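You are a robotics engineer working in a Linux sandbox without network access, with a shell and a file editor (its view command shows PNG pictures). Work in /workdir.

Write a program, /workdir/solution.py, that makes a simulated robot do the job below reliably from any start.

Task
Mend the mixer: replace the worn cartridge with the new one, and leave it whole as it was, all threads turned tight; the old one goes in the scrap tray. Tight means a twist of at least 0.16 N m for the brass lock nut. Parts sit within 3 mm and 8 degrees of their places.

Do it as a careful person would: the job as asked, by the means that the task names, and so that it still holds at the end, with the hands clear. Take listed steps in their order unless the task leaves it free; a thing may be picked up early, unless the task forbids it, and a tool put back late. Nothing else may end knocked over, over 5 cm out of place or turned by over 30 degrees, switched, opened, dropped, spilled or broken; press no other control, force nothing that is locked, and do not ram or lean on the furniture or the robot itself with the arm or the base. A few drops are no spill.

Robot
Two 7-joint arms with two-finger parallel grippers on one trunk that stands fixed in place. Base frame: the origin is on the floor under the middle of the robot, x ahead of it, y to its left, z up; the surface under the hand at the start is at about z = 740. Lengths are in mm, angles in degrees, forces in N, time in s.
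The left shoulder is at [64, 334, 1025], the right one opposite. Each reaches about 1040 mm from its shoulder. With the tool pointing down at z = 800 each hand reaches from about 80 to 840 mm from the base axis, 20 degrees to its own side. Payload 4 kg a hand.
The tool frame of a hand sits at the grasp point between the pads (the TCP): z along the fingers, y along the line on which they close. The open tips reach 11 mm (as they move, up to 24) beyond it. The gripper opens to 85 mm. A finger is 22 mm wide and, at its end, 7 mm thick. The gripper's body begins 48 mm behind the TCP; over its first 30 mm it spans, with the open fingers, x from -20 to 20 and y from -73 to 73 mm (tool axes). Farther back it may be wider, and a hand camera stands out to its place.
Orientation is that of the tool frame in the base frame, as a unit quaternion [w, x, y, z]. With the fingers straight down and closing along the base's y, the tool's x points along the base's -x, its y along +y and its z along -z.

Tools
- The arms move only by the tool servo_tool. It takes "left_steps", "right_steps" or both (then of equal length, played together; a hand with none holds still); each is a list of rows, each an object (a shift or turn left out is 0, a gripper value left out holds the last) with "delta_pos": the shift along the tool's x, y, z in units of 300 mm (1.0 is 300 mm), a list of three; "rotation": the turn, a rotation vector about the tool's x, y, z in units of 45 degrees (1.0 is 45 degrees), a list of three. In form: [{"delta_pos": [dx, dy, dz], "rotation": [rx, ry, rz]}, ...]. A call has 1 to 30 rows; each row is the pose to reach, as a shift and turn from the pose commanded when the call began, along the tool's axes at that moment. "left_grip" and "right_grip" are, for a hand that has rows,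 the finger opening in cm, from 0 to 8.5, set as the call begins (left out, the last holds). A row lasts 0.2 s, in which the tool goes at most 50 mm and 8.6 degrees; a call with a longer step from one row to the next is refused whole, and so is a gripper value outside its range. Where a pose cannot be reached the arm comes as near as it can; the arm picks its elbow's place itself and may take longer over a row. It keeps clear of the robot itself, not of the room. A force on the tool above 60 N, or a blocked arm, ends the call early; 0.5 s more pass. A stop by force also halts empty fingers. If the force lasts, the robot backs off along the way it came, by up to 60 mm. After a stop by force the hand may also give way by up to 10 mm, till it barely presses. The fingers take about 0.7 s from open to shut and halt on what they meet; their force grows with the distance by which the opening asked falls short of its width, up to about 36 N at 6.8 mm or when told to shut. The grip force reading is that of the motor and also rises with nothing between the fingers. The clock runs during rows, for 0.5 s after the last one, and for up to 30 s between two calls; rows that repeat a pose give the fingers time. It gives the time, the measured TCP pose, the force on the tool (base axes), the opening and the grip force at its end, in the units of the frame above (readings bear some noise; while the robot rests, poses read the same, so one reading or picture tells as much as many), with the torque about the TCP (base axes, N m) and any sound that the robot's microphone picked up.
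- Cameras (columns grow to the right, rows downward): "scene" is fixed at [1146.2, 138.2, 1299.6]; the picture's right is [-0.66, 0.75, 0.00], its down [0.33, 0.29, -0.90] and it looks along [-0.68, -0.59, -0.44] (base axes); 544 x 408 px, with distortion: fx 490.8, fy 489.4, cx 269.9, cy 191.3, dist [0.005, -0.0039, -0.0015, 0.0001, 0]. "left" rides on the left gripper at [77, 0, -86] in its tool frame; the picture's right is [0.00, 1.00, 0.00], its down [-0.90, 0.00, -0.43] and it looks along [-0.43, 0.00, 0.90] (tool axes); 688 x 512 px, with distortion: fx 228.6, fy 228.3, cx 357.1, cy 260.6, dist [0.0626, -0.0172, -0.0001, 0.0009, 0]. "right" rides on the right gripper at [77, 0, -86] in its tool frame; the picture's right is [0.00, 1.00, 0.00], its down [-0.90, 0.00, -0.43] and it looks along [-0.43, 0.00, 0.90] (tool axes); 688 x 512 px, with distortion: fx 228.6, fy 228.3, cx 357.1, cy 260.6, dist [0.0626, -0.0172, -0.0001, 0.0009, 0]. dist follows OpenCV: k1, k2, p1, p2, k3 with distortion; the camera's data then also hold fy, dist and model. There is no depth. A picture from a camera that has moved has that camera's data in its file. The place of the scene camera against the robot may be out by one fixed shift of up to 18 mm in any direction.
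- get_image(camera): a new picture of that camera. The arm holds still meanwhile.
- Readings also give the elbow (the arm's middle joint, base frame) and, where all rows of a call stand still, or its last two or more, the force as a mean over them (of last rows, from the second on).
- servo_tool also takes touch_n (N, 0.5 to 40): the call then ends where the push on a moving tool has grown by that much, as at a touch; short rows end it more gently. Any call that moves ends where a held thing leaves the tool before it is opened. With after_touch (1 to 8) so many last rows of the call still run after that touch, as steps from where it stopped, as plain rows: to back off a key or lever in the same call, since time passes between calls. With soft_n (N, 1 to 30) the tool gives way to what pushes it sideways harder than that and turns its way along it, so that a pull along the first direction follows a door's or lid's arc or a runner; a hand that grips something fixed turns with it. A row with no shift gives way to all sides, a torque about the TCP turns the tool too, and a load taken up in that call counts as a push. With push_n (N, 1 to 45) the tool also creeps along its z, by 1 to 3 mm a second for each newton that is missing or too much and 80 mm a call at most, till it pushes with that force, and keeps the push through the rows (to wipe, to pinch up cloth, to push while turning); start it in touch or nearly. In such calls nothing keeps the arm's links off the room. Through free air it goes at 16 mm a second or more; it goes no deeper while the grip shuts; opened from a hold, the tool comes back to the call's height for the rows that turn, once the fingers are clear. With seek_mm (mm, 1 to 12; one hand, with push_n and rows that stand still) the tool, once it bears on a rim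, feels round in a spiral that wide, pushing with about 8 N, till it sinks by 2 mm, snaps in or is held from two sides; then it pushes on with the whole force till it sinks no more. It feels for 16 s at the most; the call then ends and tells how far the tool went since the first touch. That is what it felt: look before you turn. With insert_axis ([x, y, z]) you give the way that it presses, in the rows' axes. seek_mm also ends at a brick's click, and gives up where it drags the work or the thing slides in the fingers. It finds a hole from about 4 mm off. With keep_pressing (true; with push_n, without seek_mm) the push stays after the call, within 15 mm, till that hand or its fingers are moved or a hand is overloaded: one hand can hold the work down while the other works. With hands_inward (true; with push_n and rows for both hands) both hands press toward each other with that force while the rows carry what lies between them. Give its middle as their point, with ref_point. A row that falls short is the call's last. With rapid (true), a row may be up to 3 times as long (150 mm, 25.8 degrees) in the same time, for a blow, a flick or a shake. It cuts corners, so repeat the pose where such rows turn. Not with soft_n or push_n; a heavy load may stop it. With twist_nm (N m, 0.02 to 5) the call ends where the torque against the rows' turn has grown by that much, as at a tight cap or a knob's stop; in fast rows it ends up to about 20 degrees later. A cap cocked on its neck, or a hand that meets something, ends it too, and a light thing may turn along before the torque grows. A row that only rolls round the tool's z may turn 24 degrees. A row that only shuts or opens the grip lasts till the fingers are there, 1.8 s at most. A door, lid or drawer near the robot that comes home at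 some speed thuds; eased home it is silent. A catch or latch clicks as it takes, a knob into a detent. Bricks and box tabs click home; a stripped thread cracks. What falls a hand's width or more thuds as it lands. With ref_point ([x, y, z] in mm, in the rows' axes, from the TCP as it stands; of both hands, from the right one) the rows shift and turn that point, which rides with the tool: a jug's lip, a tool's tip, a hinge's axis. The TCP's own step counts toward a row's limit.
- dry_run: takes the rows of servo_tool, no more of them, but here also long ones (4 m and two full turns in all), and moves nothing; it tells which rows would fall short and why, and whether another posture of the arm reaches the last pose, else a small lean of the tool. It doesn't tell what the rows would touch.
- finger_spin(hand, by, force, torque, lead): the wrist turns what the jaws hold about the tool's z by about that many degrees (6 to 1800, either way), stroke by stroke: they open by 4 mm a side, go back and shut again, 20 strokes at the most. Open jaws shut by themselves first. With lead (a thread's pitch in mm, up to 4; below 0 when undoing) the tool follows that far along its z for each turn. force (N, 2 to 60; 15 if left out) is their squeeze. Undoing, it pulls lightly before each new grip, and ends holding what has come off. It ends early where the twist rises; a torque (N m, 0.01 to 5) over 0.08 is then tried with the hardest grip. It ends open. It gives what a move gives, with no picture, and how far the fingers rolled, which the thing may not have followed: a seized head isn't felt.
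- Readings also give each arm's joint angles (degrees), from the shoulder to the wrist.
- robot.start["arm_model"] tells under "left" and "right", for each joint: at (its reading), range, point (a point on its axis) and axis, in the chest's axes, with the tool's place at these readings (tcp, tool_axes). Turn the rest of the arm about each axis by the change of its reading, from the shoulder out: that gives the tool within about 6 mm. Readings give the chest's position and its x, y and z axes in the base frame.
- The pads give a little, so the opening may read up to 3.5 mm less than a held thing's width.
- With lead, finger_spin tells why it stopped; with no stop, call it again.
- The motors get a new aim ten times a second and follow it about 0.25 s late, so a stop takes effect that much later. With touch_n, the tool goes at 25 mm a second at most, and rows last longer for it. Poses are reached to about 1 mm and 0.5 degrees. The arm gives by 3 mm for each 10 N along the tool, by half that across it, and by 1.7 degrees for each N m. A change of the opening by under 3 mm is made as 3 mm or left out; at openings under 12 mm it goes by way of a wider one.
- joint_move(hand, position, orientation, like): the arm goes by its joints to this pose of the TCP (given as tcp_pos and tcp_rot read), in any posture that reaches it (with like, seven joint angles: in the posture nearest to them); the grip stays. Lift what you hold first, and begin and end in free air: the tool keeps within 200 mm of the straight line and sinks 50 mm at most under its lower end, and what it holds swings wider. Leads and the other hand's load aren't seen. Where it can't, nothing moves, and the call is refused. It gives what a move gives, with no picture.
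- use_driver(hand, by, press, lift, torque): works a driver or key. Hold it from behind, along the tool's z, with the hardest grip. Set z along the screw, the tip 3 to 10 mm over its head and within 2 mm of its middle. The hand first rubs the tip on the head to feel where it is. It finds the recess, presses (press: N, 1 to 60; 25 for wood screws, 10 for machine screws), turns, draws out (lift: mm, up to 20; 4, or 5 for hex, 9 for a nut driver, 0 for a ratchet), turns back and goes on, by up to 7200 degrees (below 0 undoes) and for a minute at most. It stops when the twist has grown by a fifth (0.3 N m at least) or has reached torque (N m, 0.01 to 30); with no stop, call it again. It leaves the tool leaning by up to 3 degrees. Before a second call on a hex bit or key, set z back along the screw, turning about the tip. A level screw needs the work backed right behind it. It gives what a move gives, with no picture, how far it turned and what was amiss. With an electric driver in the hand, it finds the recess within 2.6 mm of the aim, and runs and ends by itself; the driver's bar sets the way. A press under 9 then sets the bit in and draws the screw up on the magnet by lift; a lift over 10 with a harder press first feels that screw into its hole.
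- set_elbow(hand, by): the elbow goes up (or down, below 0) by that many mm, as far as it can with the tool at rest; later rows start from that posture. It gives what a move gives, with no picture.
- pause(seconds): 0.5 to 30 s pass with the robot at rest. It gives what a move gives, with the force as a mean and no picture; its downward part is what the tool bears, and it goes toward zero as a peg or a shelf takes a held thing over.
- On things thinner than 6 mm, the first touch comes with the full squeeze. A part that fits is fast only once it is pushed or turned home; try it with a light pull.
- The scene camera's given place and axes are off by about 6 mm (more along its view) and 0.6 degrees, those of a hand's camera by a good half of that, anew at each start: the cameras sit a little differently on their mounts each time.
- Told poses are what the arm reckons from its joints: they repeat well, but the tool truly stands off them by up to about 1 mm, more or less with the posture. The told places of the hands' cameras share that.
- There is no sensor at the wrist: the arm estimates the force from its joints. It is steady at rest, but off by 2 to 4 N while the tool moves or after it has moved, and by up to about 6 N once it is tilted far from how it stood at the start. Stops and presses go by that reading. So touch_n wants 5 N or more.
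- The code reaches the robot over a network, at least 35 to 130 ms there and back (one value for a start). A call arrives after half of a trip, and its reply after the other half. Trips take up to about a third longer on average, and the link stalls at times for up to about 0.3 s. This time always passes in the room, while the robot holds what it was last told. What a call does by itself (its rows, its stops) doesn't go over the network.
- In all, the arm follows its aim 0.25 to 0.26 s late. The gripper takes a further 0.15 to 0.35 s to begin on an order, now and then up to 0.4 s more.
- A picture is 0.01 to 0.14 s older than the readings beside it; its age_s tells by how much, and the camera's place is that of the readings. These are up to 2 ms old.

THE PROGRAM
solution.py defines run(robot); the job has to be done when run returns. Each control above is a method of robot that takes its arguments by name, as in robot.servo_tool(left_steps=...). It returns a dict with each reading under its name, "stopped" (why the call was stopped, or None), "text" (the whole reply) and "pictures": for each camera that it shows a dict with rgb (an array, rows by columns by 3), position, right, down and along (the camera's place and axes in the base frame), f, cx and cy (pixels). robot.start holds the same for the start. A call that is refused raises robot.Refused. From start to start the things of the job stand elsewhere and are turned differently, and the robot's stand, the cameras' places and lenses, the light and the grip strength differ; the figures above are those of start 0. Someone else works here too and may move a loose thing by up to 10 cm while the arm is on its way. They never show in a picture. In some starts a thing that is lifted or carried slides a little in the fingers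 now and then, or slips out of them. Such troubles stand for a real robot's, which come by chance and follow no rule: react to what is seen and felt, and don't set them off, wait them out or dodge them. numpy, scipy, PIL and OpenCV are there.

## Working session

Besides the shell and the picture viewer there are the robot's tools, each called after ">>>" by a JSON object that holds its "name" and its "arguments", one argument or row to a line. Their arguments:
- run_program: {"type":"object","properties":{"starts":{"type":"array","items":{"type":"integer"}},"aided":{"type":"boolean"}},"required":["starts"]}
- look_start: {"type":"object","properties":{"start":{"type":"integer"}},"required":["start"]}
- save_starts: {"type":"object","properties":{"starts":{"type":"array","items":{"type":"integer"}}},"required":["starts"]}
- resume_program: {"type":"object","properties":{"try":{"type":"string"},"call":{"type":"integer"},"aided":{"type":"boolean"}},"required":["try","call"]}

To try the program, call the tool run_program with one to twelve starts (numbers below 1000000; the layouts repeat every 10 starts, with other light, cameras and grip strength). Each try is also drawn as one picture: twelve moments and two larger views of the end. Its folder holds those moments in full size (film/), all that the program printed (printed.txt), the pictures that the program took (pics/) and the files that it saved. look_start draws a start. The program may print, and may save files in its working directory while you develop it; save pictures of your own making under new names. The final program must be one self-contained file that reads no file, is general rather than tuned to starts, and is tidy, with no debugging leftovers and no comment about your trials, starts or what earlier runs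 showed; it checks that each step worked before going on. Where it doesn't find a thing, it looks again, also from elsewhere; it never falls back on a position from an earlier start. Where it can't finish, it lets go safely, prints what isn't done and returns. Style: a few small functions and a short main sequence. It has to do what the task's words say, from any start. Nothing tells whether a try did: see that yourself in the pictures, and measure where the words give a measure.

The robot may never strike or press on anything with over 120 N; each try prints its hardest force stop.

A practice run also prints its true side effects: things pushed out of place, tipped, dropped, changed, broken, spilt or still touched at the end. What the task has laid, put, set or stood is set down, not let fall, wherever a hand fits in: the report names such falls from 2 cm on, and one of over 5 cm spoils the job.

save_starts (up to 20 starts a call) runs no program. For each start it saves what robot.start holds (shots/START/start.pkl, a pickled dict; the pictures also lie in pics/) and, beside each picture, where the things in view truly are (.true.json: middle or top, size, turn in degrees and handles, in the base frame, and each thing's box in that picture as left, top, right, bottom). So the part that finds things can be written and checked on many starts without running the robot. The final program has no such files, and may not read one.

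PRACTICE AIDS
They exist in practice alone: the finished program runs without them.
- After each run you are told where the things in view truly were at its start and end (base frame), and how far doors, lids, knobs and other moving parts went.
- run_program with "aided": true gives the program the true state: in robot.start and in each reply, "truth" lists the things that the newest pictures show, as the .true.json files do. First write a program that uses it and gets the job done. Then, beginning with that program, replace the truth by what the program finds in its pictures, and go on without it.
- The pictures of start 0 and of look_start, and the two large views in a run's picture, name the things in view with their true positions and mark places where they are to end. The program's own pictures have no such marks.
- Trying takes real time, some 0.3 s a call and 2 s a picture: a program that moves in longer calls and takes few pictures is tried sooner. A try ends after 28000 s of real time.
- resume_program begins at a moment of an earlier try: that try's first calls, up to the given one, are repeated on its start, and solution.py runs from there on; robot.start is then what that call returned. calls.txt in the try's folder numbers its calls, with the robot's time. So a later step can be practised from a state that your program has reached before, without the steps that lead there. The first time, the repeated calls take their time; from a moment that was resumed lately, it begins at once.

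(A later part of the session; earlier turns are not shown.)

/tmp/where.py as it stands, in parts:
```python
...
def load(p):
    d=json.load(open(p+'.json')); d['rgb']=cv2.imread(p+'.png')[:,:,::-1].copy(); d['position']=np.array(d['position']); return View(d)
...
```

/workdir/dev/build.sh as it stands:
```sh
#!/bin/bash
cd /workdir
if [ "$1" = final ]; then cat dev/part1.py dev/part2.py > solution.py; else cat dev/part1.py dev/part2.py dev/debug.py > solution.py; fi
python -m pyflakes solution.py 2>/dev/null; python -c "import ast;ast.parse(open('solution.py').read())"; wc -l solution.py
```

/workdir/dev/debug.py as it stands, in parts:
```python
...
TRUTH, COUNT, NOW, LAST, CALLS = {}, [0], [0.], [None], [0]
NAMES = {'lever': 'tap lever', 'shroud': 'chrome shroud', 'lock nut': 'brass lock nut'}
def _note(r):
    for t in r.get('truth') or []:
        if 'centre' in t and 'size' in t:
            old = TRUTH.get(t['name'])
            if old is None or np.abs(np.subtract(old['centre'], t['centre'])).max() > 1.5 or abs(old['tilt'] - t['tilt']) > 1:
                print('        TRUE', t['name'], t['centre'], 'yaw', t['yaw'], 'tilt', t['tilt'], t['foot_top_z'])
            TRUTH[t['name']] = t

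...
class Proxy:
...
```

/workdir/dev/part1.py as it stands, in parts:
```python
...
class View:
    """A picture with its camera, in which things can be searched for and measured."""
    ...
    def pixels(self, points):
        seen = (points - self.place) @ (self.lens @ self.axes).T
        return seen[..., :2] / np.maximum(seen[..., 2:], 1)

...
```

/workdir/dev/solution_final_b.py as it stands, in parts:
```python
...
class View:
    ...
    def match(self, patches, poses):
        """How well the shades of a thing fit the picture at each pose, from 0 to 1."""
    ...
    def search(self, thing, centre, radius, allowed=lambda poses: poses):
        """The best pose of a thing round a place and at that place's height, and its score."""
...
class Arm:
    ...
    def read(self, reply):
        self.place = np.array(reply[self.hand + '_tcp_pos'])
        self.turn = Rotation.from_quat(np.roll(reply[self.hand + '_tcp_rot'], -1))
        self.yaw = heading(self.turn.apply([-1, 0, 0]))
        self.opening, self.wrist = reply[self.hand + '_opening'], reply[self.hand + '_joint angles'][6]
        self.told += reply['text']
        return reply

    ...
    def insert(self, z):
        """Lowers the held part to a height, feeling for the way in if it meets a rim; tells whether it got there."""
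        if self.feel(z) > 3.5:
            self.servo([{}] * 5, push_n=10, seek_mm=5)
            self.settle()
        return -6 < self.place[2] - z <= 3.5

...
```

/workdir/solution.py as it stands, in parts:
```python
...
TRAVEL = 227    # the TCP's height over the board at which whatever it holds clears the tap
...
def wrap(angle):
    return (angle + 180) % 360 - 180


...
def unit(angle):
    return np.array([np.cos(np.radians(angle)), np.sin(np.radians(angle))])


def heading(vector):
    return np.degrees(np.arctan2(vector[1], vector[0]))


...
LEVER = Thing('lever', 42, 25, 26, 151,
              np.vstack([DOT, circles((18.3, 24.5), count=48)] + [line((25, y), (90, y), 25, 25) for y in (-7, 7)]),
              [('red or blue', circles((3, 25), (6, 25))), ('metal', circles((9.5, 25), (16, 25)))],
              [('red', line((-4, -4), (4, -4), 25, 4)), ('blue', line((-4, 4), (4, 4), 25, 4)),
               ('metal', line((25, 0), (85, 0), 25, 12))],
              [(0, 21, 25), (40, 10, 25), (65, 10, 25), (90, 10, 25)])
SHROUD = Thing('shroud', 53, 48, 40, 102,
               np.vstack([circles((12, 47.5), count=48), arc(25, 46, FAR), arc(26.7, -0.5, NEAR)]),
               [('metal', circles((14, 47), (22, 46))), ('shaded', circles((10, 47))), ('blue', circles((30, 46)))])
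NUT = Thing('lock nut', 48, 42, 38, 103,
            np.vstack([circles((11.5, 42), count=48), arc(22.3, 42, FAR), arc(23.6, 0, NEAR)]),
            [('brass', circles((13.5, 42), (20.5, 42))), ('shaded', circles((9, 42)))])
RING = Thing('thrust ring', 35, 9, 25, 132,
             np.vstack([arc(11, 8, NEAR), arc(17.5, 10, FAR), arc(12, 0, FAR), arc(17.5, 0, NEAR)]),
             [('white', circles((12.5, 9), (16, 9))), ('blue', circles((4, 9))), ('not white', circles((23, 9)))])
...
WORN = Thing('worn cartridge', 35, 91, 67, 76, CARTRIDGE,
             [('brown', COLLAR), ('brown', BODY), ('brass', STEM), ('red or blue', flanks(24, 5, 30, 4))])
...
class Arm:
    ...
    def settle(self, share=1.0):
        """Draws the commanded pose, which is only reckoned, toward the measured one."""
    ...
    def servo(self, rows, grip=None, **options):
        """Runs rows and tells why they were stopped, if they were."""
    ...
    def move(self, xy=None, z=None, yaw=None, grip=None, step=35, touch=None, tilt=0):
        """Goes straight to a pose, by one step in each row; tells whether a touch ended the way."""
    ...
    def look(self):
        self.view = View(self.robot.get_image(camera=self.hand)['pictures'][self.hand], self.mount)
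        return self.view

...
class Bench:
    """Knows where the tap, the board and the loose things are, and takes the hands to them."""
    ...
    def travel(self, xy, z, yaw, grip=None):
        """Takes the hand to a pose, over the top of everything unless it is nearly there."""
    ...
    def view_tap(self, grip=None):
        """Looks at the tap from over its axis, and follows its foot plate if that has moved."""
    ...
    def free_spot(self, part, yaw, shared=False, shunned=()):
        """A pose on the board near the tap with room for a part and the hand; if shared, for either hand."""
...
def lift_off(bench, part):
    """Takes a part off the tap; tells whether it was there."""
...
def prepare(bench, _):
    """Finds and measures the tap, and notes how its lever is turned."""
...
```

View /tmp/m.png

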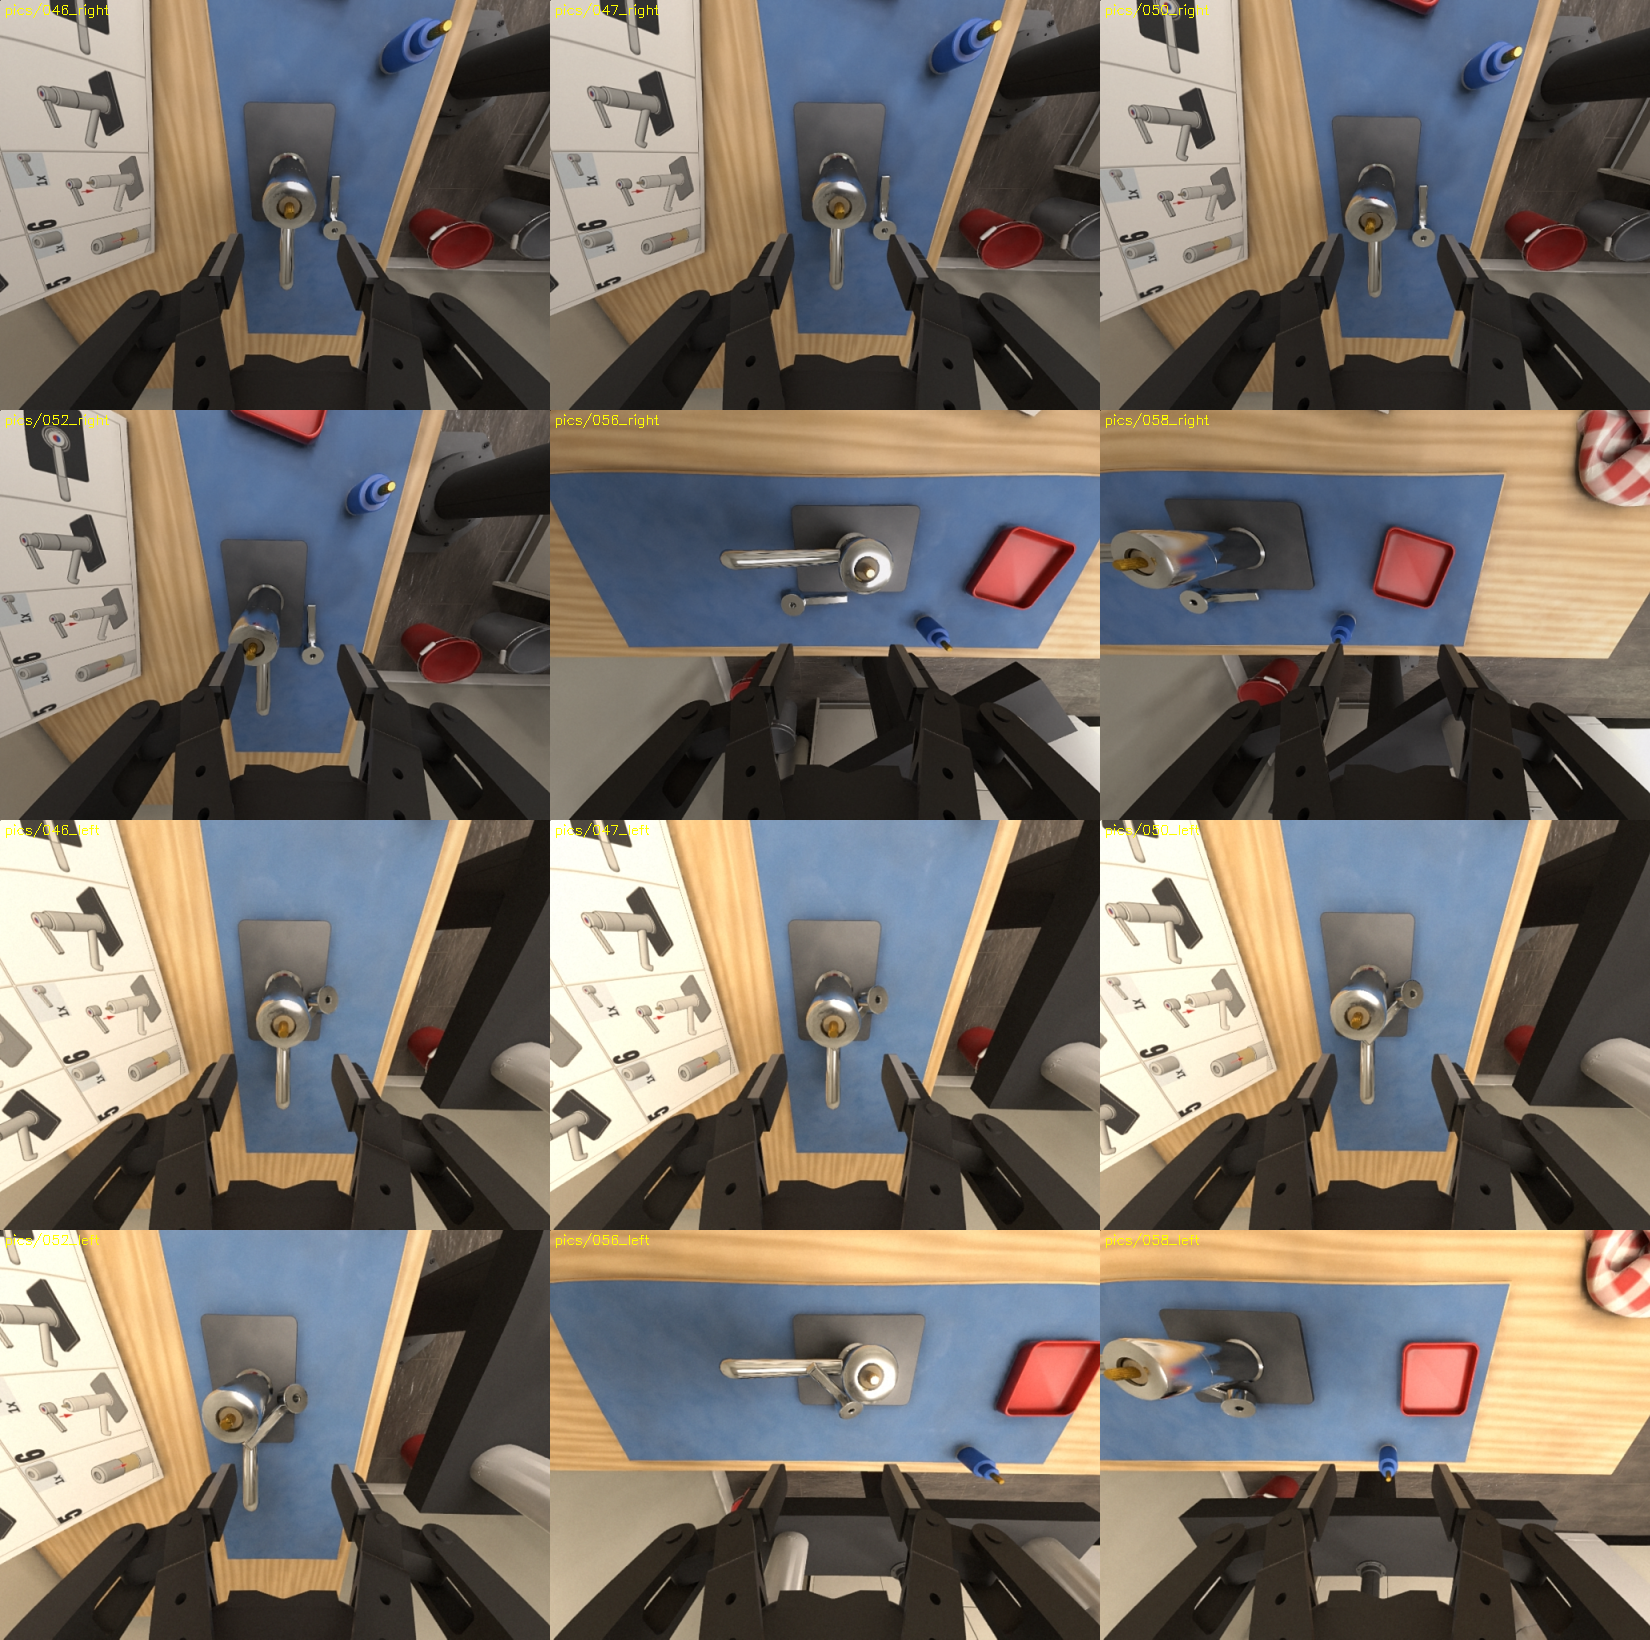

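View /workdir/runs/045_start124/film.png

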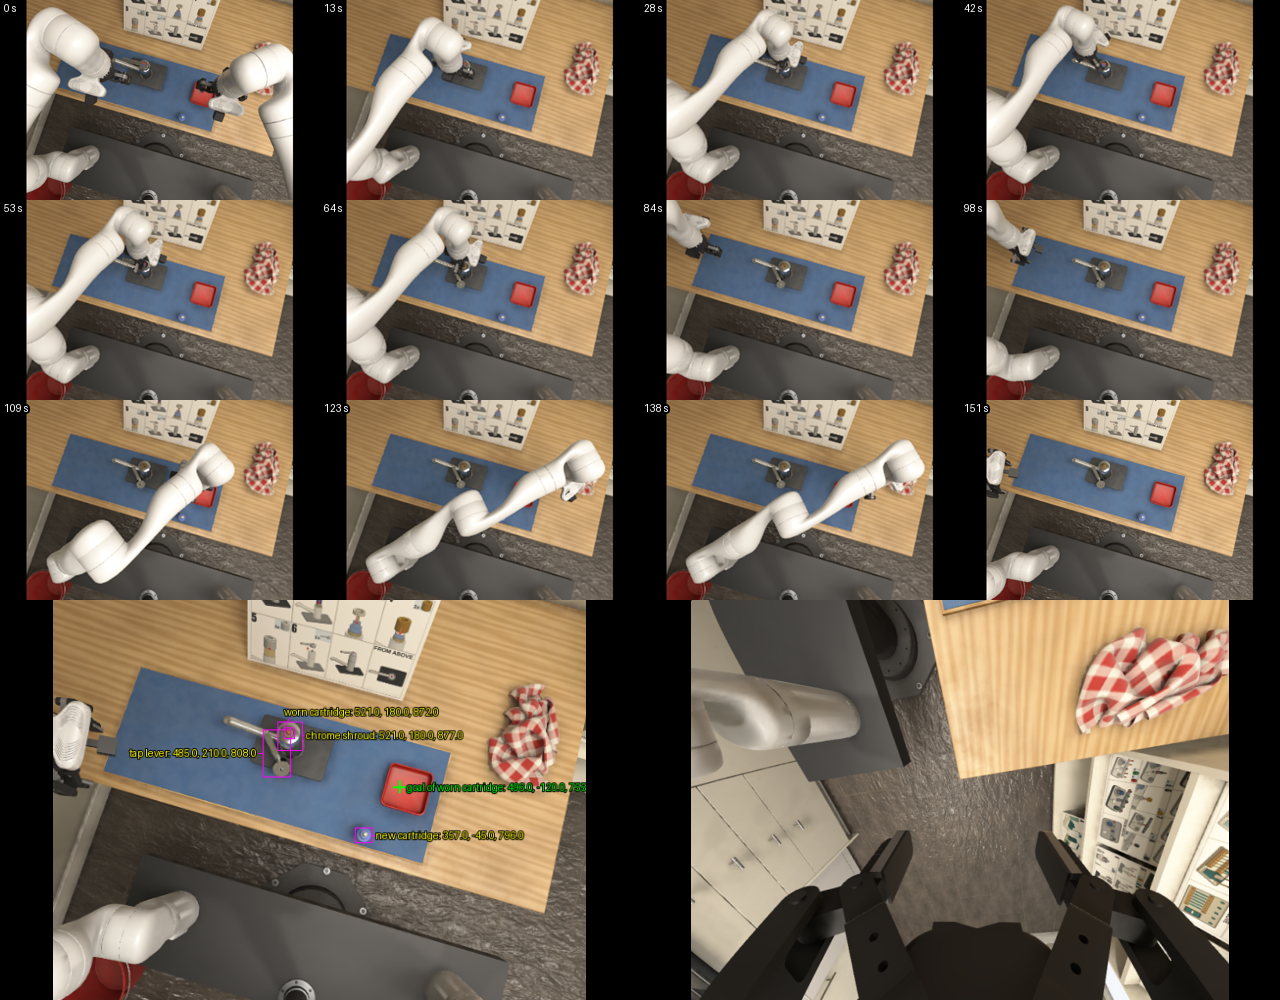

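```bash
cd /workdir; python - <<'E'
import pickle,glob
f=sorted(glob.glob('runs/044_start68/v012*.pkl'))[0]
d=pickle.load(open(f,'rb'))
for k in ('tap lever','mixer tap body'): print(d['truth'][k])
E
cat > dev/sample.py <<'E'


def run(robot):
    _note(robot.start)
    rng = np.random.default_rng(int(time.time() * 1000) % 100000)
    bench = Bench(Proxy(robot)); prepare(bench, None); arm = bench.arm
    pickle.dump(({k: v for k, v in vars(bench).items() if k not in ('robot', 'arms', 'arm', 'main', "forms")}, [a.mount for a in bench.arms],
                 [bench.arms.index(a) for a in (bench.arm, bench.main)], TRUTH), open('state02.pkl', 'wb'))
    for part in (LEVER, SHROUD, NUT, RING, WORN):
        try:
            for k in range(3):
                if not lift_off(bench, part): break
                spot = bench.free_spot(part, bench.tap[3]); way = unit(heading(spot[:2] - arm.aim[:2]))
                s = rng.uniform(-45, 45)
                arm.held = None
                if s < -15:
                    arm.move(z=arm.aim[2] - rng.uniform(15, 30)); arm.move(z=bench.floor + TRAVEL, step=10, grip=part.width + 7)
                else:
                    if s < 0: arm.servo([{'delta_pos': (arm.aim_turn.inv().apply([*(way * d), 0]) / 300).tolist()} for d in (0, 35, 70, 70)], part.width + 7); arm.settle()
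                    else:
                        arm.move(arm.aim[:2] + s * way); arm.move(arm.aim[:2] + 70 * way, grip=part.width + 7)
                time.sleep(1); call = CALLS[0]
                view = bench.view_tap(85); bench.robot.get_image(camera='scene')
                bench.travel(bench.tap, bench.floor + TRAVEL + 20, bench.tap[3] + 90); arm.look()
                t = TRUTH[NAMES.get(part.name, part.name)]
                off = np.array([unit(bench.tap[3]), unit(bench.tap[3] + 90)]) @ (t['centre'][:2] - bench.tap[:2])
                print(f"SAMPLE {part.name:14s} s {s:4.0f} call {call} pic {COUNT[0]} along {off[0]:5.0f} across {off[1]:5.0f} z {t['centre'][2] - bench.floor:4.0f} tilt {t['tilt']} yaw {wrap(t['yaw'] - bench.tap[3] - 180):.0f} foot {np.subtract(t['foot_top_z'], bench.floor).round()}")
                if t['centre'][2] - bench.floor < 90 or np.hypot(*off) > 45: break
        except Stuck as e:
            print('SAMPLE stuck', e); break
    print(' ' * 2600)
E
dev/build.sh; cat dev/sample.py >> solution.py
```

```text
{'name': 'tap lever', 'centre': [591.0, 217.0, 763.0], 'size': [119.0, 42.0, 25.0], 'yaw': -90.0, 'tilt': 0, 'foot_top_z': [751.0, 776.0]}
{'name': 'mixer tap body', 'centre': [721.0, 217.0, 809.0], 'size': [264.0, 130.0, 117.0], 'yaw': -90.0, 'tilt': 0, 'foot_top_z': [751.0, 867.0]}
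1162 solution.py
```

>>> {"name": "run_program", "arguments": {
  "starts": [20,21,22,23,24,25,26,27,28,29],
  "aided": true
}}

```text
start 20: the program ran to its end; ended at 392 s after 189 calls; force stops 0; side effects: mixer worn was dropped, not set down; mixer lever was dropped, not set down; mixer nut was dropped, not set down; picture: runs/046_start20/film.png
truly, at the start (base frame, mm): new cartridge middle [477.0, -357.0, 796.0], turned -7.0 degrees; tap lever middle [699.0, -320.0, 913.0], turned -135.0 degrees; chrome shroud middle [672.0, -347.0, 877.0], turned -135.0 degrees; scrap tray top [465.0, -513.0, 755.0], turned 30.0 degrees; scrap tray middle [465.0, -513.0, 763.0], turned -150.0 degrees
truly, at the end (base frame, mm): new cartridge middle [477.0, -357.0, 796.0], turned -7.0 degrees; thrust ring middle [649.0, -300.0, 767.0], turned -168.0 degrees; tap lever middle [704.0, -261.0, 772.0], turned 56.0 degrees; brass lock nut middle [560.0, -243.0, 775.0], turned -125.0 degrees; chrome shroud middle [603.0, -282.0, 775.0], turned -135.0 degrees; worn cartridge middle [511.0, -444.0, 768.0], turned 38.0 degrees; scrap tray top [465.0, -514.0, 755.0], turned 30.0 degrees; mixer tap body middle [699.0, -321.0, 809.0], turned -135.0 degrees; blue work board middle [662.0, -294.0, 745.0], turned -135.0 degrees; mixer leaflet middle [859.0, -600.0, 873.0], turned -151.0 degrees; scrap tray middle [465.0, -514.0, 763.0], turned -150.0 degrees

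start 21: the program ran to its end; ended at 337 s after 163 calls; force stops 0; side effects: mixer worn was dropped, not set down; mixer nut was dropped, not set down; mixer lever was dropped, not set down; picture: runs/046_start21/film.png
truly, at the start (base frame, mm): new cartridge middle [399.0, 22.0, 796.0], turned -100.0 degrees; tap lever middle [521.0, 218.0, 913.0], turned -90.0 degrees; chrome shroud middle [521.0, 180.0, 877.0], turned -90.0 degrees; scrap tray top [514.0, -68.0, 755.0], turned -134.0 degrees; mixer tap body middle [521.0, 217.0, 809.0], turned -90.0 degrees; blue work board middle [476.0, 210.0, 745.0], turned -90.0 degrees; scrap tray middle [514.0, -68.0, 763.0], turned 46.0 degrees
truly, at the end (base frame, mm): new cartridge middle [399.0, 22.0, 796.0], turned -100.0 degrees; thrust ring middle [415.0, 127.0, 768.0], turned 155.0 degrees; tap lever middle [399.0, 217.0, 763.0], turned -92.0 degrees; brass lock nut middle [476.0, 270.0, 786.0], turned 155.0 degrees; chrome shroud middle [421.0, 222.0, 784.0], turned -90.0 degrees; worn cartridge middle [421.0, 141.0, 768.0], turned -26.0 degrees; scrap tray top [514.0, -68.0, 755.0], turned -134.0 degrees; mixer tap body middle [521.0, 217.0, 809.0], turned -90.0 degrees; blue work board middle [476.0, 210.0, 745.0], turned -90.0 degrees; mixer leaflet middle [815.0, 154.0, 873.0], turned -96.0 degrees; scrap tray middle [514.0, -68.0, 763.0], turned 46.0 degrees

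start 22: the program ran to its end; ended at 178 s after 94 calls; force stops 0; side effects: none; picture: runs/046_start22/film.png
truly, at the start (base frame, mm): new cartridge middle [397.0, -87.0, 796.0], turned -63.0 degrees; tap lever middle [521.0, 218.0, 913.0], turned -90.0 degrees; chrome shroud middle [521.0, 180.0, 877.0], turned -90.0 degrees; scrap tray top [496.0, -120.0, 755.0], turned 90.0 degrees; mixer tap body middle [521.0, 217.0, 809.0], turned -90.0 degrees; scrap tray middle [496.0, -120.0, 763.0], turned -90.0 degrees; blue work board middle [476.0, 210.0, 745.0], turned -90.0 degrees
truly, at the end (base frame, mm): new cartridge middle [397.0, -87.0, 796.0], turned -63.0 degrees; tap lever middle [368.0, 255.0, 763.0], turned 108.0 degrees; brass lock nut middle [521.0, 180.0, 875.0], turned -90.0 degrees; chrome shroud middle [521.0, 180.0, 878.0], turned -90.0 degrees; worn cartridge middle [521.0, 181.0, 872.0], turned -90.0 degrees; scrap tray top [496.0, -120.0, 755.0], turned 90.0 degrees; mixer tap body middle [521.0, 217.0, 809.0], turned -90.0 degrees; blue work board middle [476.0, 210.0, 745.0], turned -90.0 degrees; mixer leaflet middle [760.0, 119.0, 873.0], turned -85.0 degrees; scrap tray middle [496.0, -120.0, 763.0], turned -90.0 degrees

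start 23: the program ran to its end; ended at 302 s after 139 calls; force stops 0; side effects: mixer worn was dropped, not set down; picture: runs/046_start23/film.png
truly, at the start (base frame, mm): new cartridge middle [576.0, -145.0, 796.0], turned 130.0 degrees; tap lever middle [571.0, 68.0, 913.0], turned -90.0 degrees; chrome shroud middle [571.0, 30.0, 877.0], turned -90.0 degrees; scrap tray top [546.0, -270.0, 755.0], turned 90.0 degrees; mixer tap body middle [571.0, 67.0, 809.0], turned -90.0 degrees; blue work board middle [526.0, 60.0, 745.0], turned -90.0 degrees; scrap tray middle [546.0, -270.0, 763.0], turned -90.0 degrees
truly, at the end (base frame, mm): new cartridge middle [576.0, -145.0, 796.0], turned 130.0 degrees; thrust ring middle [488.0, -102.0, 755.0], turned -122.0 degrees; tap lever middle [483.0, 94.0, 763.0], turned 103.0 degrees; brass lock nut middle [408.0, -1.0, 772.0], turned -80.0 degrees; chrome shroud middle [170.0, 81.0, 72.0], turned 24.0 degrees; worn cartridge middle [512.0, 69.0, 781.0], turned 3.0 degrees; scrap tray top [546.0, -270.0, 755.0], turned 90.0 degrees; mixer tap body middle [571.0, 67.0, 809.0], turned -90.0 degrees; blue work board middle [526.0, 60.0, 745.0], turned -90.0 degrees; mixer leaflet middle [862.0, 66.0, 873.0], turned -75.0 degrees; scrap tray middle [546.0, -270.0, 763.0], turned -90.0 degrees

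start 24: the program ran to its end; ended at 362 s after 170 calls; force stops 0; side effects: mixer shroud on the floor; picture: runs/046_start24/film.png
truly, at the start (base frame, mm): new cartridge middle [357.0, -45.0, 796.0], turned -102.0 degrees; tap lever middle [521.0, 218.0, 913.0], turned -90.0 degrees; chrome shroud middle [521.0, 180.0, 877.0], turned -90.0 degrees; scrap tray top [496.0, -120.0, 755.0], turned 90.0 degrees; scrap tray middle [496.0, -120.0, 763.0], turned -90.0 degrees; mixer tap body middle [521.0, 217.0, 809.0], turned -90.0 degrees; blue work board middle [476.0, 210.0, 745.0], turned -90.0 degrees
truly, at the end (base frame, mm): new cartridge middle [357.0, -45.0, 796.0], turned -102.0 degrees; thrust ring middle [472.0, 213.0, 767.0], turned -91.0 degrees; tap lever middle [669.0, 262.0, 753.0], turned 81.0 degrees; brass lock nut middle [476.0, 292.0, 779.0], turned -108.0 degrees; worn cartridge middle [521.0, 180.0, 872.0], turned -90.0 degrees; scrap tray top [496.0, -120.0, 755.0], turned 90.0 degrees; mixer tap body middle [521.0, 217.0, 809.0], turned -90.0 degrees; blue work board middle [476.0, 210.0, 745.0], turned -90.0 degrees; mixer leaflet middle [816.0, 155.0, 873.0], turned -90.0 degrees; scrap tray middle [496.0, -120.0, 763.0], turned -90.0 degrees

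start 25: the program ran to its end; ended at 404 s after 204 calls; force stops 0; side effects: mixer worn is still touched; picture: runs/046_start25/film.png
truly, at the start (base frame, mm): new cartridge middle [667.0, -71.0, 796.0], turned -177.0 degrees; tap lever middle [621.0, 118.0, 913.0], turned -90.0 degrees; chrome shroud middle [621.0, 80.0, 877.0], turned -90.0 degrees; scrap tray top [460.0, -76.0, 755.0], turned 96.0 degrees; mixer tap body middle [621.0, 117.0, 809.0], turned -90.0 degrees; blue work board middle [576.0, 110.0, 745.0], turned -90.0 degrees; scrap tray middle [460.0, -76.0, 763.0], turned -84.0 degrees
truly, at the end (base frame, mm): new cartridge middle [667.0, -71.0, 796.0], turned -177.0 degrees; thrust ring middle [576.0, 121.0, 767.0], turned -89.0 degrees; tap lever middle [499.0, 53.0, 763.0], turned -153.0 degrees; brass lock nut middle [666.0, 233.0, 775.0], turned 157.0 degrees; chrome shroud middle [515.0, 357.0, 777.0], turned 61.0 degrees; worn cartridge middle [634.0, 76.0, 903.0], turned -90.0 degrees; scrap tray top [460.0, -76.0, 755.0], turned 96.0 degrees; mixer tap body middle [621.0, 117.0, 809.0], turned -90.0 degrees; blue work board middle [576.0, 110.0, 745.0], turned -90.0 degrees; scrap tray middle [460.0, -76.0, 763.0], turned -84.0 degrees; mixer leaflet middle [929.0, 13.0, 873.0], turned -72.0 degrees

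start 26: the program ran to its end; ended at 329 s after 150 calls; force stops 0; side effects: mixer shroud on the floor; mixer worn was dropped, not set down; picture: runs/046_start26/film.png
truly, at the start (base frame, mm): new cartridge middle [375.0, -446.0, 796.0], turned 24.0 degrees; tap lever middle [593.0, -426.0, 913.0], turned -135.0 degrees; chrome shroud middle [566.0, -453.0, 877.0], turned -135.0 degrees; scrap tray top [336.0, -648.0, 755.0], turned 45.0 degrees; mixer tap body middle [593.0, -427.0, 809.0], turned -135.0 degrees
truly, at the end (base frame, mm): new cartridge middle [375.0, -446.0, 796.0], turned 24.0 degrees; thrust ring middle [544.0, -334.0, 755.0], turned -30.0 degrees; tap lever middle [661.0, -469.0, 763.0], turned 16.0 degrees; brass lock nut middle [472.0, -383.0, 774.0], turned -128.0 degrees; chrome shroud middle [609.0, -405.0, 24.0], turned -90.0 degrees; worn cartridge middle [497.0, -408.0, 768.0], turned -45.0 degrees; scrap tray top [337.0, -648.0, 755.0], turned 45.0 degrees; mixer tap body middle [593.0, -427.0, 809.0], turned -135.0 degrees; blue work board middle [556.0, -400.0, 745.0], turned -135.0 degrees; mixer leaflet middle [781.0, -668.0, 873.0], turned -140.0 degrees; scrap tray middle [337.0, -648.0, 763.0], turned -135.0 degrees

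start 27: the program ran to its end; ended at 225 s after 103 calls; force stops 0; side effects: none; picture: runs/046_start27/film.png
truly, at the start (base frame, mm): new cartridge middle [585.0, -61.0, 796.0], turned -37.0 degrees; tap lever middle [621.0, 118.0, 913.0], turned -90.0 degrees; chrome shroud middle [621.0, 80.0, 877.0], turned -90.0 degrees; scrap tray top [572.0, -189.0, 755.0], turned -180.0 degrees; scrap tray middle [572.0, -189.0, 763.0], turned 0.0 degrees
truly, at the end (base frame, mm): new cartridge middle [585.0, -61.0, 796.0], turned -37.0 degrees; tap lever middle [698.0, 141.0, 763.0], turned 53.0 degrees; brass lock nut middle [621.0, 80.0, 883.0], turned -61.0 degrees; chrome shroud middle [502.0, 141.0, 778.0], turned -90.0 degrees; worn cartridge middle [621.0, 80.0, 872.0], turned -90.0 degrees; scrap tray top [572.0, -189.0, 755.0], turned -180.0 degrees; mixer tap body middle [621.0, 117.0, 809.0], turned -90.0 degrees; blue work board middle [576.0, 110.0, 745.0], turned -90.0 degrees; mixer leaflet middle [899.0, 79.0, 873.0], turned -95.0 degrees; scrap tray middle [572.0, -189.0, 763.0], turned 0.0 degrees

start 28: the program ran to its end; ended at 327 s after 151 calls; force stops 0; side effects: mixer worn was dropped, not set down; picture: runs/046_start28/film.png
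truly, at the start (base frame, mm): new cartridge middle [682.0, 38.0, 796.0], turned -96.0 degrees; tap lever middle [721.0, 218.0, 913.0], turned -90.0 degrees; chrome shroud middle [721.0, 180.0, 877.0], turned -90.0 degrees; scrap tray top [605.0, -96.0, 755.0], turned 129.0 degrees; mixer tap body middle [721.0, 217.0, 809.0], turned -90.0 degrees; blue work board middle [676.0, 210.0, 745.0], turned -90.0 degrees
truly, at the end (base frame, mm): new cartridge middle [682.0, 38.0, 796.0], turned -96.0 degrees; thrust ring middle [580.0, 224.0, 755.0], turned 83.0 degrees; tap lever middle [580.0, 288.0, 763.0], turned -125.0 degrees; brass lock nut middle [823.0, 369.0, 774.0], turned 42.0 degrees; chrome shroud middle [582.0, 146.0, 775.0], turned -50.0 degrees; worn cartridge middle [675.0, 236.0, 781.0], turned -2.0 degrees; scrap tray top [605.0, -96.0, 755.0], turned 129.0 degrees; mixer tap body middle [721.0, 218.0, 809.0], turned -90.0 degrees; blue work board middle [676.0, 210.0, 745.0], turned -90.0 degrees; mixer leaflet middle [942.0, 181.0, 873.0], turned -89.0 degrees; scrap tray middle [605.0, -96.0, 763.0], turned -51.0 degrees

start 29: the program ran to its end; ended at 348 s after 164 calls; force stops 0; side effects: mixer shroud on the floor; mixer worn was dropped, not set down; mixer lever was dropped, not set down; mixer nut was dropped, not set down; picture: runs/046_start29/film.png
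truly, at the start (base frame, mm): new cartridge middle [549.0, -288.0, 796.0], turned -134.0 degrees; tap lever middle [699.0, -320.0, 913.0], turned -135.0 degrees; chrome shroud middle [672.0, -347.0, 877.0], turned -135.0 degrees; scrap tray top [501.0, -448.0, 755.0], turned 41.0 degrees; scrap tray middle [501.0, -448.0, 763.0], turned -139.0 degrees
truly, at the end (base frame, mm): new cartridge middle [549.0, -288.0, 796.0], turned -134.0 degrees; thrust ring middle [643.0, -247.0, 755.0], turned -136.0 degrees; tap lever middle [733.0, -274.0, 775.0], turned 61.0 degrees; brass lock nut middle [593.0, -202.0, 772.0], turned 180.0 degrees; chrome shroud middle [765.0, -371.0, 27.0], turned -129.0 degrees; worn cartridge middle [624.0, -230.0, 775.0], turned -36.0 degrees; scrap tray top [501.0, -448.0, 755.0], turned 41.0 degrees; mixer tap body middle [699.0, -321.0, 809.0], turned -135.0 degrees; blue work board middle [662.0, -294.0, 745.0], turned -135.0 degrees; scrap tray middle [501.0, -448.0, 763.0], turned -139.0 degrees; mixer leaflet middle [898.0, -493.0, 873.0], turned -133.0 degrees
```

```bash
cd /workdir; for p in lever shroud "lock nut" "thrust ring" worn stuck; do grep -H "SAMPLE $p" runs/046_*/printed.txt | sed 's/runs.046_start//; s/.printed.txt:SAMPLE//' ; done | cut -c1-150
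```

```text
20 lever          s  -36 call 35 pic 14 along    83 across    39 z   21 tilt 90 yaw -170 foot [-1. 42.]
21 lever          s    6 call 33 pic 14 along    36 across   122 z   13 tilt 180 yaw -1 foot [ 1. 26.]
22 lever          s  -41 call 33 pic 14 along    75 across   152 z   12 tilt 0 yaw -162 foot [ 0. 25.]
23 lever          s  -41 call 35 pic 14 along    62 across    89 z   12 tilt 180 yaw -168 foot [-0. 25.]
24 lever          s  -44 call 33 pic 14 along    80 across  -148 z    2 tilt 0 yaw 170 foot [-11.  14.]
25 lever          s  -17 call 33 pic 14 along    36 across     1 z  155 tilt 30 yaw -2 foot [114. 197.]
25 lever          s    9 call 47 pic 19 along    17 across    85 z   22 tilt 171 yaw -72 foot [-0. 43.]
26 lever          s  -29 call 34 pic 14 along    55 across   -78 z   12 tilt 0 yaw 151 foot [-0. 25.]
27 lever          s  -43 call 33 pic 14 along    59 across   -76 z   12 tilt 0 yaw 143 foot [ 0. 25.]
28 lever          s    7 call 34 pic 14 along   107 across   141 z   11 tilt 0 yaw -31 foot [-1. 24.]
29 lever          s  -34 call 35 pic 14 along    94 across     8 z   24 tilt 168 yaw -164 foot [-2. 50.]
20 shroud         s   24 call 48 pic 18 along    -3 across    96 z   24 tilt 0 yaw -0 foot [ 0. 48.]
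21 shroud         s    4 call 46 pic 18 along    41 across    99 z   34 tilt 70 yaw 2 foot [-4. 72.]
22 shroud         s  -11 call 45 pic 18 along    -1 across     0 z  126 tilt 0 yaw -0 foot [102. 150.]
22 shroud         s  -29 call 58 pic 22 along    -2 across     0 z  127 tilt 0 yaw -2 foot [103. 151.]
22 shroud         s  -19 call 71 pic 26 along    -2 across     0 z  127 tilt 0 yaw -0 foot [103. 151.]
23 shroud         s  -33 call 48 pic 18 along    22 across    -5 z  158 tilt 45 yaw 18 foot [117. 200.]
23 shroud         s   -6 call 60 pic 22 along    50 across   401 z -679 tilt 90 yaw 114 foot [-710. -648.]
24 shroud         s   -2 call 45 pic 18 along    -1 across     1 z  126 tilt 0 yaw -0 foot [102. 150.]
24 shroud         s   11 call 58 pic 22 along    44 across   116 z   27 tilt 90 yaw -0 foot [ 0. 53.]
25 shroud         s   -3 call 59 pic 23 along    -2 across    -0 z  128 tilt 0 yaw -1 foot [104. 152.]
25 shroud         s  -13 call 71 pic 27 along    -3 across    -0 z  128 tilt 0 yaw -3 foot [104. 152.]
25 shroud         s   36 call 84 pic 31 along   275 across   103 z   28 tilt 90 yaw 151 foot [-10.  65.]
26 shroud         s  -17 call 47 pic 18 along     0 across     1 z  127 tilt 0 yaw -0 foot [103. 151.]
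26 shroud         s   26 call 60 pic 22 along    64 across     5 z -727 tilt 0 yaw 45 foot [-751. -703.]
27 shroud         s   -8 call 45 pic 18 along    -2 across     2 z  127 tilt 0 yaw -1 foot [103. 151.]
27 shroud         s  -40 call 58 pic 22 along    -3 across     2 z  127 tilt 0 yaw -0 foot [103. 151.]
27 shroud         s   42 call 71 pic 26 along    58 across   121 z   27 tilt 90 yaw -0 foot [-4. 57.]
28 shroud         s  -14 call 46 pic 18 along    -2 across    -1 z  126 tilt 0 yaw -1 foot [102. 150.]
28 shroud         s   42 call 59 pic 22 along   -23 across   108 z   23 tilt 0 yaw -1 foot [-1. 47.]
29 shroud         s  -20 call 48 pic 18 along     1 across    -1 z  127 tilt 0 yaw -1 foot [103. 151.]
29 shroud         s   -1 call 60 pic 22 along     0 across    -0 z  127 tilt 0 yaw -0 foot [103. 151.]
29 shroud         s    6 call 73 pic 26 along    40 across   145 z   24 tilt 180 yaw 1 foot [-0. 48.]
20 lock nut       s  -16 call 82 pic 22 along    -0 across     1 z  132 tilt 0 yaw 39 foot [111. 153.]
20 lock nut       s   12 call 108 pic 26 along    -6 across   154 z   24 tilt 90 yaw 10 foot [-9. 57.]
21 lock nut       s   26 call 80 pic 22 along    89 across    44 z   36 tilt 89 yaw -115 foot [ 8. 65.]
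23 lock nut       s   37 call 94 pic 26 along   -31 across   163 z   21 tilt 180 yaw 10 foot [-0. 42.]
24 lock nut       s  -11 call 91 pic 26 along    -1 across     1 z  132 tilt 0 yaw 23 foot [111. 153.]
24 lock nut       s   30 call 115 pic 30 along   111 across    45 z   28 tilt 159 yaw -18 foot [-2. 58.]
25 lock nut       s  -28 call 118 pic 35 along    -4 across    -1 z  133 tilt 0 yaw 28 foot [112. 154.]
25 lock nut       s    3 call 143 pic 39 along   149 across   -47 z   25 tilt 90 yaw -113 foot [-9. 58.]
26 lock nut       s   -3 call 93 pic 26 along    -0 across     2 z  132 tilt 0 yaw 38 foot [111. 153.]
26 lock nut       s   24 call 119 pic 30 along   -21 across   116 z   24 tilt 90 yaw 4 foot [-6. 54.]
28 lock nut       s   35 call 93 pic 26 along   186 across  -104 z   22 tilt 100 yaw 131 foot [-5. 50.]
29 lock nut       s   45 call 107 pic 30 along    46 across   158 z   21 tilt 180 yaw -45 foot [-0. 42.]
20 thrust ring    s   -7 call 120 pic 30 along     0 across    -1 z  147 tilt 23 yaw -0 foot [135. 159.]
20 thrust ring    s  -37 call 133 pic 34 along    -0 across     0 z  146 tilt 20 yaw -0 foot [136. 157.]
20 thrust ring    s    9 call 146 pic 38 along     0 across    56 z   29 tilt 53 yaw -0 foot [ 9. 49.]
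21 thrust ring    s  -33 call 94 pic 26 along    -3 across     0 z  137 tilt 0 yaw -0 foot [133. 142.]
21 thrust ring    s  -33 call 107 pic 30 along    -2 across    -0 z  137 tilt 0 yaw 1 foot [133. 142.]
21 thrust ring    s   -0 call 119 pic 34 along    -1 across    -0 z  137 tilt 0 yaw -1 foot [133. 142.]
23 thrust ring    s   25 call 108 pic 30 along   -17 across    74 z   12 tilt 150 yaw 31 foot [-4. 28.]
24 thrust ring    s    2 call 128 pic 34 along    32 across    50 z   16 tilt 0 yaw -1 foot [12. 21.]
25 thrust ring    s  -37 call 156 pic 43 along    -2 across     0 z  148 tilt 23 yaw -2 foot [134. 161.]
25 thrust ring    s   -8 call 168 pic 47 along    -3 across    -2 z  137 tilt 0 yaw -2 foot [133. 142.]
25 thrust ring    s   11 call 181 pic 51 along    38 across    44 z   17 tilt 0 yaw 1 foot [13. 22.]
26 thrust ring    s   42 call 132 pic 34 along     5 across    75 z   12 tilt 28 yaw 4 foot [-1. 25.]
28 thrust ring    s   30 call 107 pic 30 along     4 across    72 z   12 tilt 148 yaw 66 foot [-4. 28.]
29 thrust ring    s   15 call 121 pic 34 along    50 across    92 z    4 tilt 0 yaw -1 foot [-0.  9.]
20 worn cartridge s  -43 call 159 pic 42 along    -1 across     0 z  121 tilt 0 yaw 27 foot [ 76. 167.]
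20 worn cartridge s  -12 call 171 pic 46 along     0 across     2 z  121 tilt 0 yaw 22 foot [ 76. 167.]
20 worn cartridge s   28 call 184 pic 50 along  -183 across    47 z   17 tilt 90 yaw 173 foot [-2. 37.]
21 worn cartridge s  -21 call 132 pic 38 along    -0 across    -0 z  122 tilt 0 yaw -0 foot [ 77. 168.]
21 worn cartridge s  -35 call 145 pic 42 along    -0 across    -0 z  122 tilt 0 yaw -0 foot [ 77. 168.]
21 worn cartridge s   26 call 158 pic 46 along   -39 across   100 z   18 tilt 90 yaw 64 foot [-6. 42.]
23 worn cartridge s  -40 call 121 pic 34 along    -0 across     0 z  121 tilt 0 yaw -0 foot [ 76. 167.]
23 worn cartridge s   22 call 134 pic 38 along    39 across    60 z   30 tilt 90 yaw 93 foot [ 6. 53.]
24 worn cartridge s   -5 call 140 pic 38 along    -2 across     1 z  121 tilt 0 yaw -0 foot [ 76. 167.]
24 worn cartridge s  -11 call 152 pic 42 along    -1 across     1 z  121 tilt 0 yaw -0 foot [ 76. 167.]
24 worn cartridge s  -41 call 165 pic 46 along    -1 across     1 z  121 tilt 0 yaw -0 foot [ 76. 167.]
25 worn cartridge s  -28 call 194 pic 55 along    -8 across   -15 z  153 tilt 22 yaw -1 foot [103. 204.]
26 worn cartridge s   16 call 145 pic 38 along   -18 across    82 z   17 tilt 90 yaw 90 foot [-7. 41.]
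28 worn cartridge s  -28 call 120 pic 34 along    -3 across    -0 z  120 tilt 0 yaw -0 foot [ 75. 166.]
28 worn cartridge s  -38 call 133 pic 38 along     4 across   -10 z  151 tilt 18 yaw 1 foot [100. 202.]
28 worn cartridge s   19 call 146 pic 42 along    54 across    44 z   29 tilt 90 yaw 87 foot [ 7. 50.]
29 worn cartridge s  -12 call 133 pic 38 along    19 across    -8 z  149 tilt 35 yaw 4 foot [ 99. 200.]
29 worn cartridge s  -43 call 146 pic 42 along    21 across     6 z  133 tilt 90 yaw -75 foot [109. 157.]
29 worn cartridge s   26 call 159 pic 46 along    49 across   117 z   24 tilt 81 yaw 99 foot [-7. 56.]
25 stuck the fingers met something on their way to the worn cartridge
27 stuck the lock nut is not in the fingers
```

```bash
cd /workdir; python - <<'E'
import glob,re
n=0
for f in sorted(glob.glob('runs/*/printed.txt')):
    r=f.split('/')[1]
    if not ('010'<=r[:3]<='044'): continue
    L=open(f).read().split('\n')
    if not any(l.startswith('=== ') for l in L): continue
    n+=1
    for i,l in enumerate(L):
        if 'is not in the fingers' in l and not any('INJECT drop' in x for x in L[max(0,i-4):i]):
            prev=[x for x in L[max(0,i-3):i] if x.startswith('[')][-1:]
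            if not prev or 'grasp<' in prev[0]: continue
            name=re.search(r'the (.*) is not in',l).group(1)
            step=[x for x in L[:i] if x.startswith('=== ')]
            step=step[-1].split(': ')[-1].split()[0] if step else ''
            t=[x for x in L[i:i+60] if 'TRUE' in x and name.split()[-1] in x and name.split()[0] in x]
            m=re.match(r'\[.*?\] (\S*) . (\[.*?\])',prev[0])
            print(r,step,name,m.group(1),m.group(2),'->',re.sub(r'.*?(\[.*?\]).*tilt (\d+).*',r'\1 t\2',t[0]) if t else 'same')
print(n)
E
```

```text
020_start27 put_on new cartridge pick<take [587.8 -59.5 847.8] -> [587.0, -63.0, 796.0] t0
020_start28 take_off lever lift_off<take [720.  181.2 978.7] -> [644.0, 251.0, 763.0] t0
020_start28 take_off lock nut lift_off<take [720.6 182.5 977.1] -> [721.0, 181.0, 883.0] t0
020_start28 take_off lock nut roll<unscrew [726.3 167.3 898.7] -> [705.0, 193.0, 883.0] t0
020_start28 take_off lock nut roll<unscrew [713.2 185.2 905.5] -> [675.0, 198.0, 883.0] t0
020_start28 take_off lock nut roll<unscrew [688.4 202.5 903.1] -> [668.0, 202.0, 885.0] t8
024_start22 take_off lock nut lift_off<take [520.9 181.  956.3] -> [521.0, 180.0, 883.0] t0
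024_start22 scrap worn cartridge travel<hover [504.4 -64.2 977. ] -> [508.0, -8.0, 796.0] t0
024_start23 take_off lock nut lift_off<take [571.3  30.1 978.7] -> [571.0, 30.0, 883.0] t0
024_start23 put_on lock nut rise<travel [ 461.2 -130.1  977.9] -> [446.0, -131.0, 772.0] t0
025_start33 put_on new cartridge pick<take [ 577.  -143.7  848.1] -> [566.0, -146.0, 796.0] t0
025_start33 put_on new cartridge rise<travel [ 576.6 -143.2  977.6] -> [566.0, -146.0, 796.0] t0
025_start39 take_off shroud travel<set_down [ 511.8 -587.3  977.3] -> [515.0, -580.0, 775.0] t0
025_start42 scrap worn cartridge travel<hover [ 492.1 -109.7  976.3] -> [499.0, 7.0, 769.0] t90
029_start61 scrap worn cartridge rise<travel [553.2  50.2 956.3] -> [561.0, 57.0, 769.0] t90
029_start61 scrap worn cartridge rise<travel [474.1 507.5 977.9] -> [469.0, 506.0, 796.0] t0
031_start61 take_off lock nut rise<travel [462.8 336.  958.2] -> [507.0, 358.0, 775.0] t90
031_start63 take_off lock nut rise<travel [ 427.4 -181.4  945.8] -> [442.0, -183.0, 772.0] t180
031_start63 take_off lock nut travel<tip_over [ 430.8 -180.3  976.7] -> [373.0, -312.0, 770.0] t150
031_start66 put_on lock nut rise<travel [ 597.7 -263.   978.3] -> [583.0, -318.0, 772.0] t0
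035_start66 scrap worn cartridge rise<travel [ 677.4 -164.6  946.8] -> [340.0, -644.0, 850.0] t0
036_start63 scrap worn cartridge rise<travel [ 425.  -315.   962.6] -> [421.0, -317.0, 796.0] t0
037_start62 put_on lever lift<pick [402.6 260.2 806. ] -> [404.0, 296.0, 763.0] t0
037_start71 take worn cartridge lift_off<take [520.3 179.6 946.1] -> [573.0, 43.0, 769.0] t90
043_start68 put_on lock nut draw_near<pick [ 772.8 -106.   968.8] -> [788.0, -113.0, 772.0] t0
044_start28 put_on lock nut rise<travel [667.1 335.1 940.4] -> [661.0, 333.0, 775.0] t90
044_start28 put_on lock nut rise<travel [605.2 375.2 931.8] -> [608.0, 374.0, 772.0] t0
044_start28 put_on lock nut rise<travel [607.4 374.6 916.1] -> [610.0, 374.0, 772.0] t0
64
```

```bash
cd /workdir; python - <<'E'
import sys,pickle,glob,cv2,numpy as np
sys.path.insert(0,'dev')
from part1 import *
tiles=[]
for s,p in ((20,14),(21,14),(23,14),(25,19),(29,14),(25,14)):
    row=[]
    for k in (p-2,p-1,p):
        f=glob.glob(f'runs/046_start{s}/v{k:03d}*.pkl')[0]; d=pickle.load(open(f,'rb')); d['rgb']=cv2.imread(f[:-3]+'png')[:,:,::-1].copy(); d['position']=np.array(d['position'])
        t=pickle.load(open(glob.glob(f'runs/046_start{s}/v{p:03d}*.pkl')[0],'rb'))['truth']['tap lever']
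        v=View(d); u=v.pixels(np.array(t['centre'])); r=70 if d['hand']!='scene' else 45
        im=cv2.getRectSubPix(d['rgb'],(2*r,2*r),tuple(map(float,u))); row.append(cv2.resize(im,(280,280),interpolation=cv2.INTER_CUBIC)[:,:,::-1])
    tiles.append(np.vstack(row))
cv2.imwrite('/tmp/m.png',np.hstack(tiles))
E
```

```text
(no output)
```

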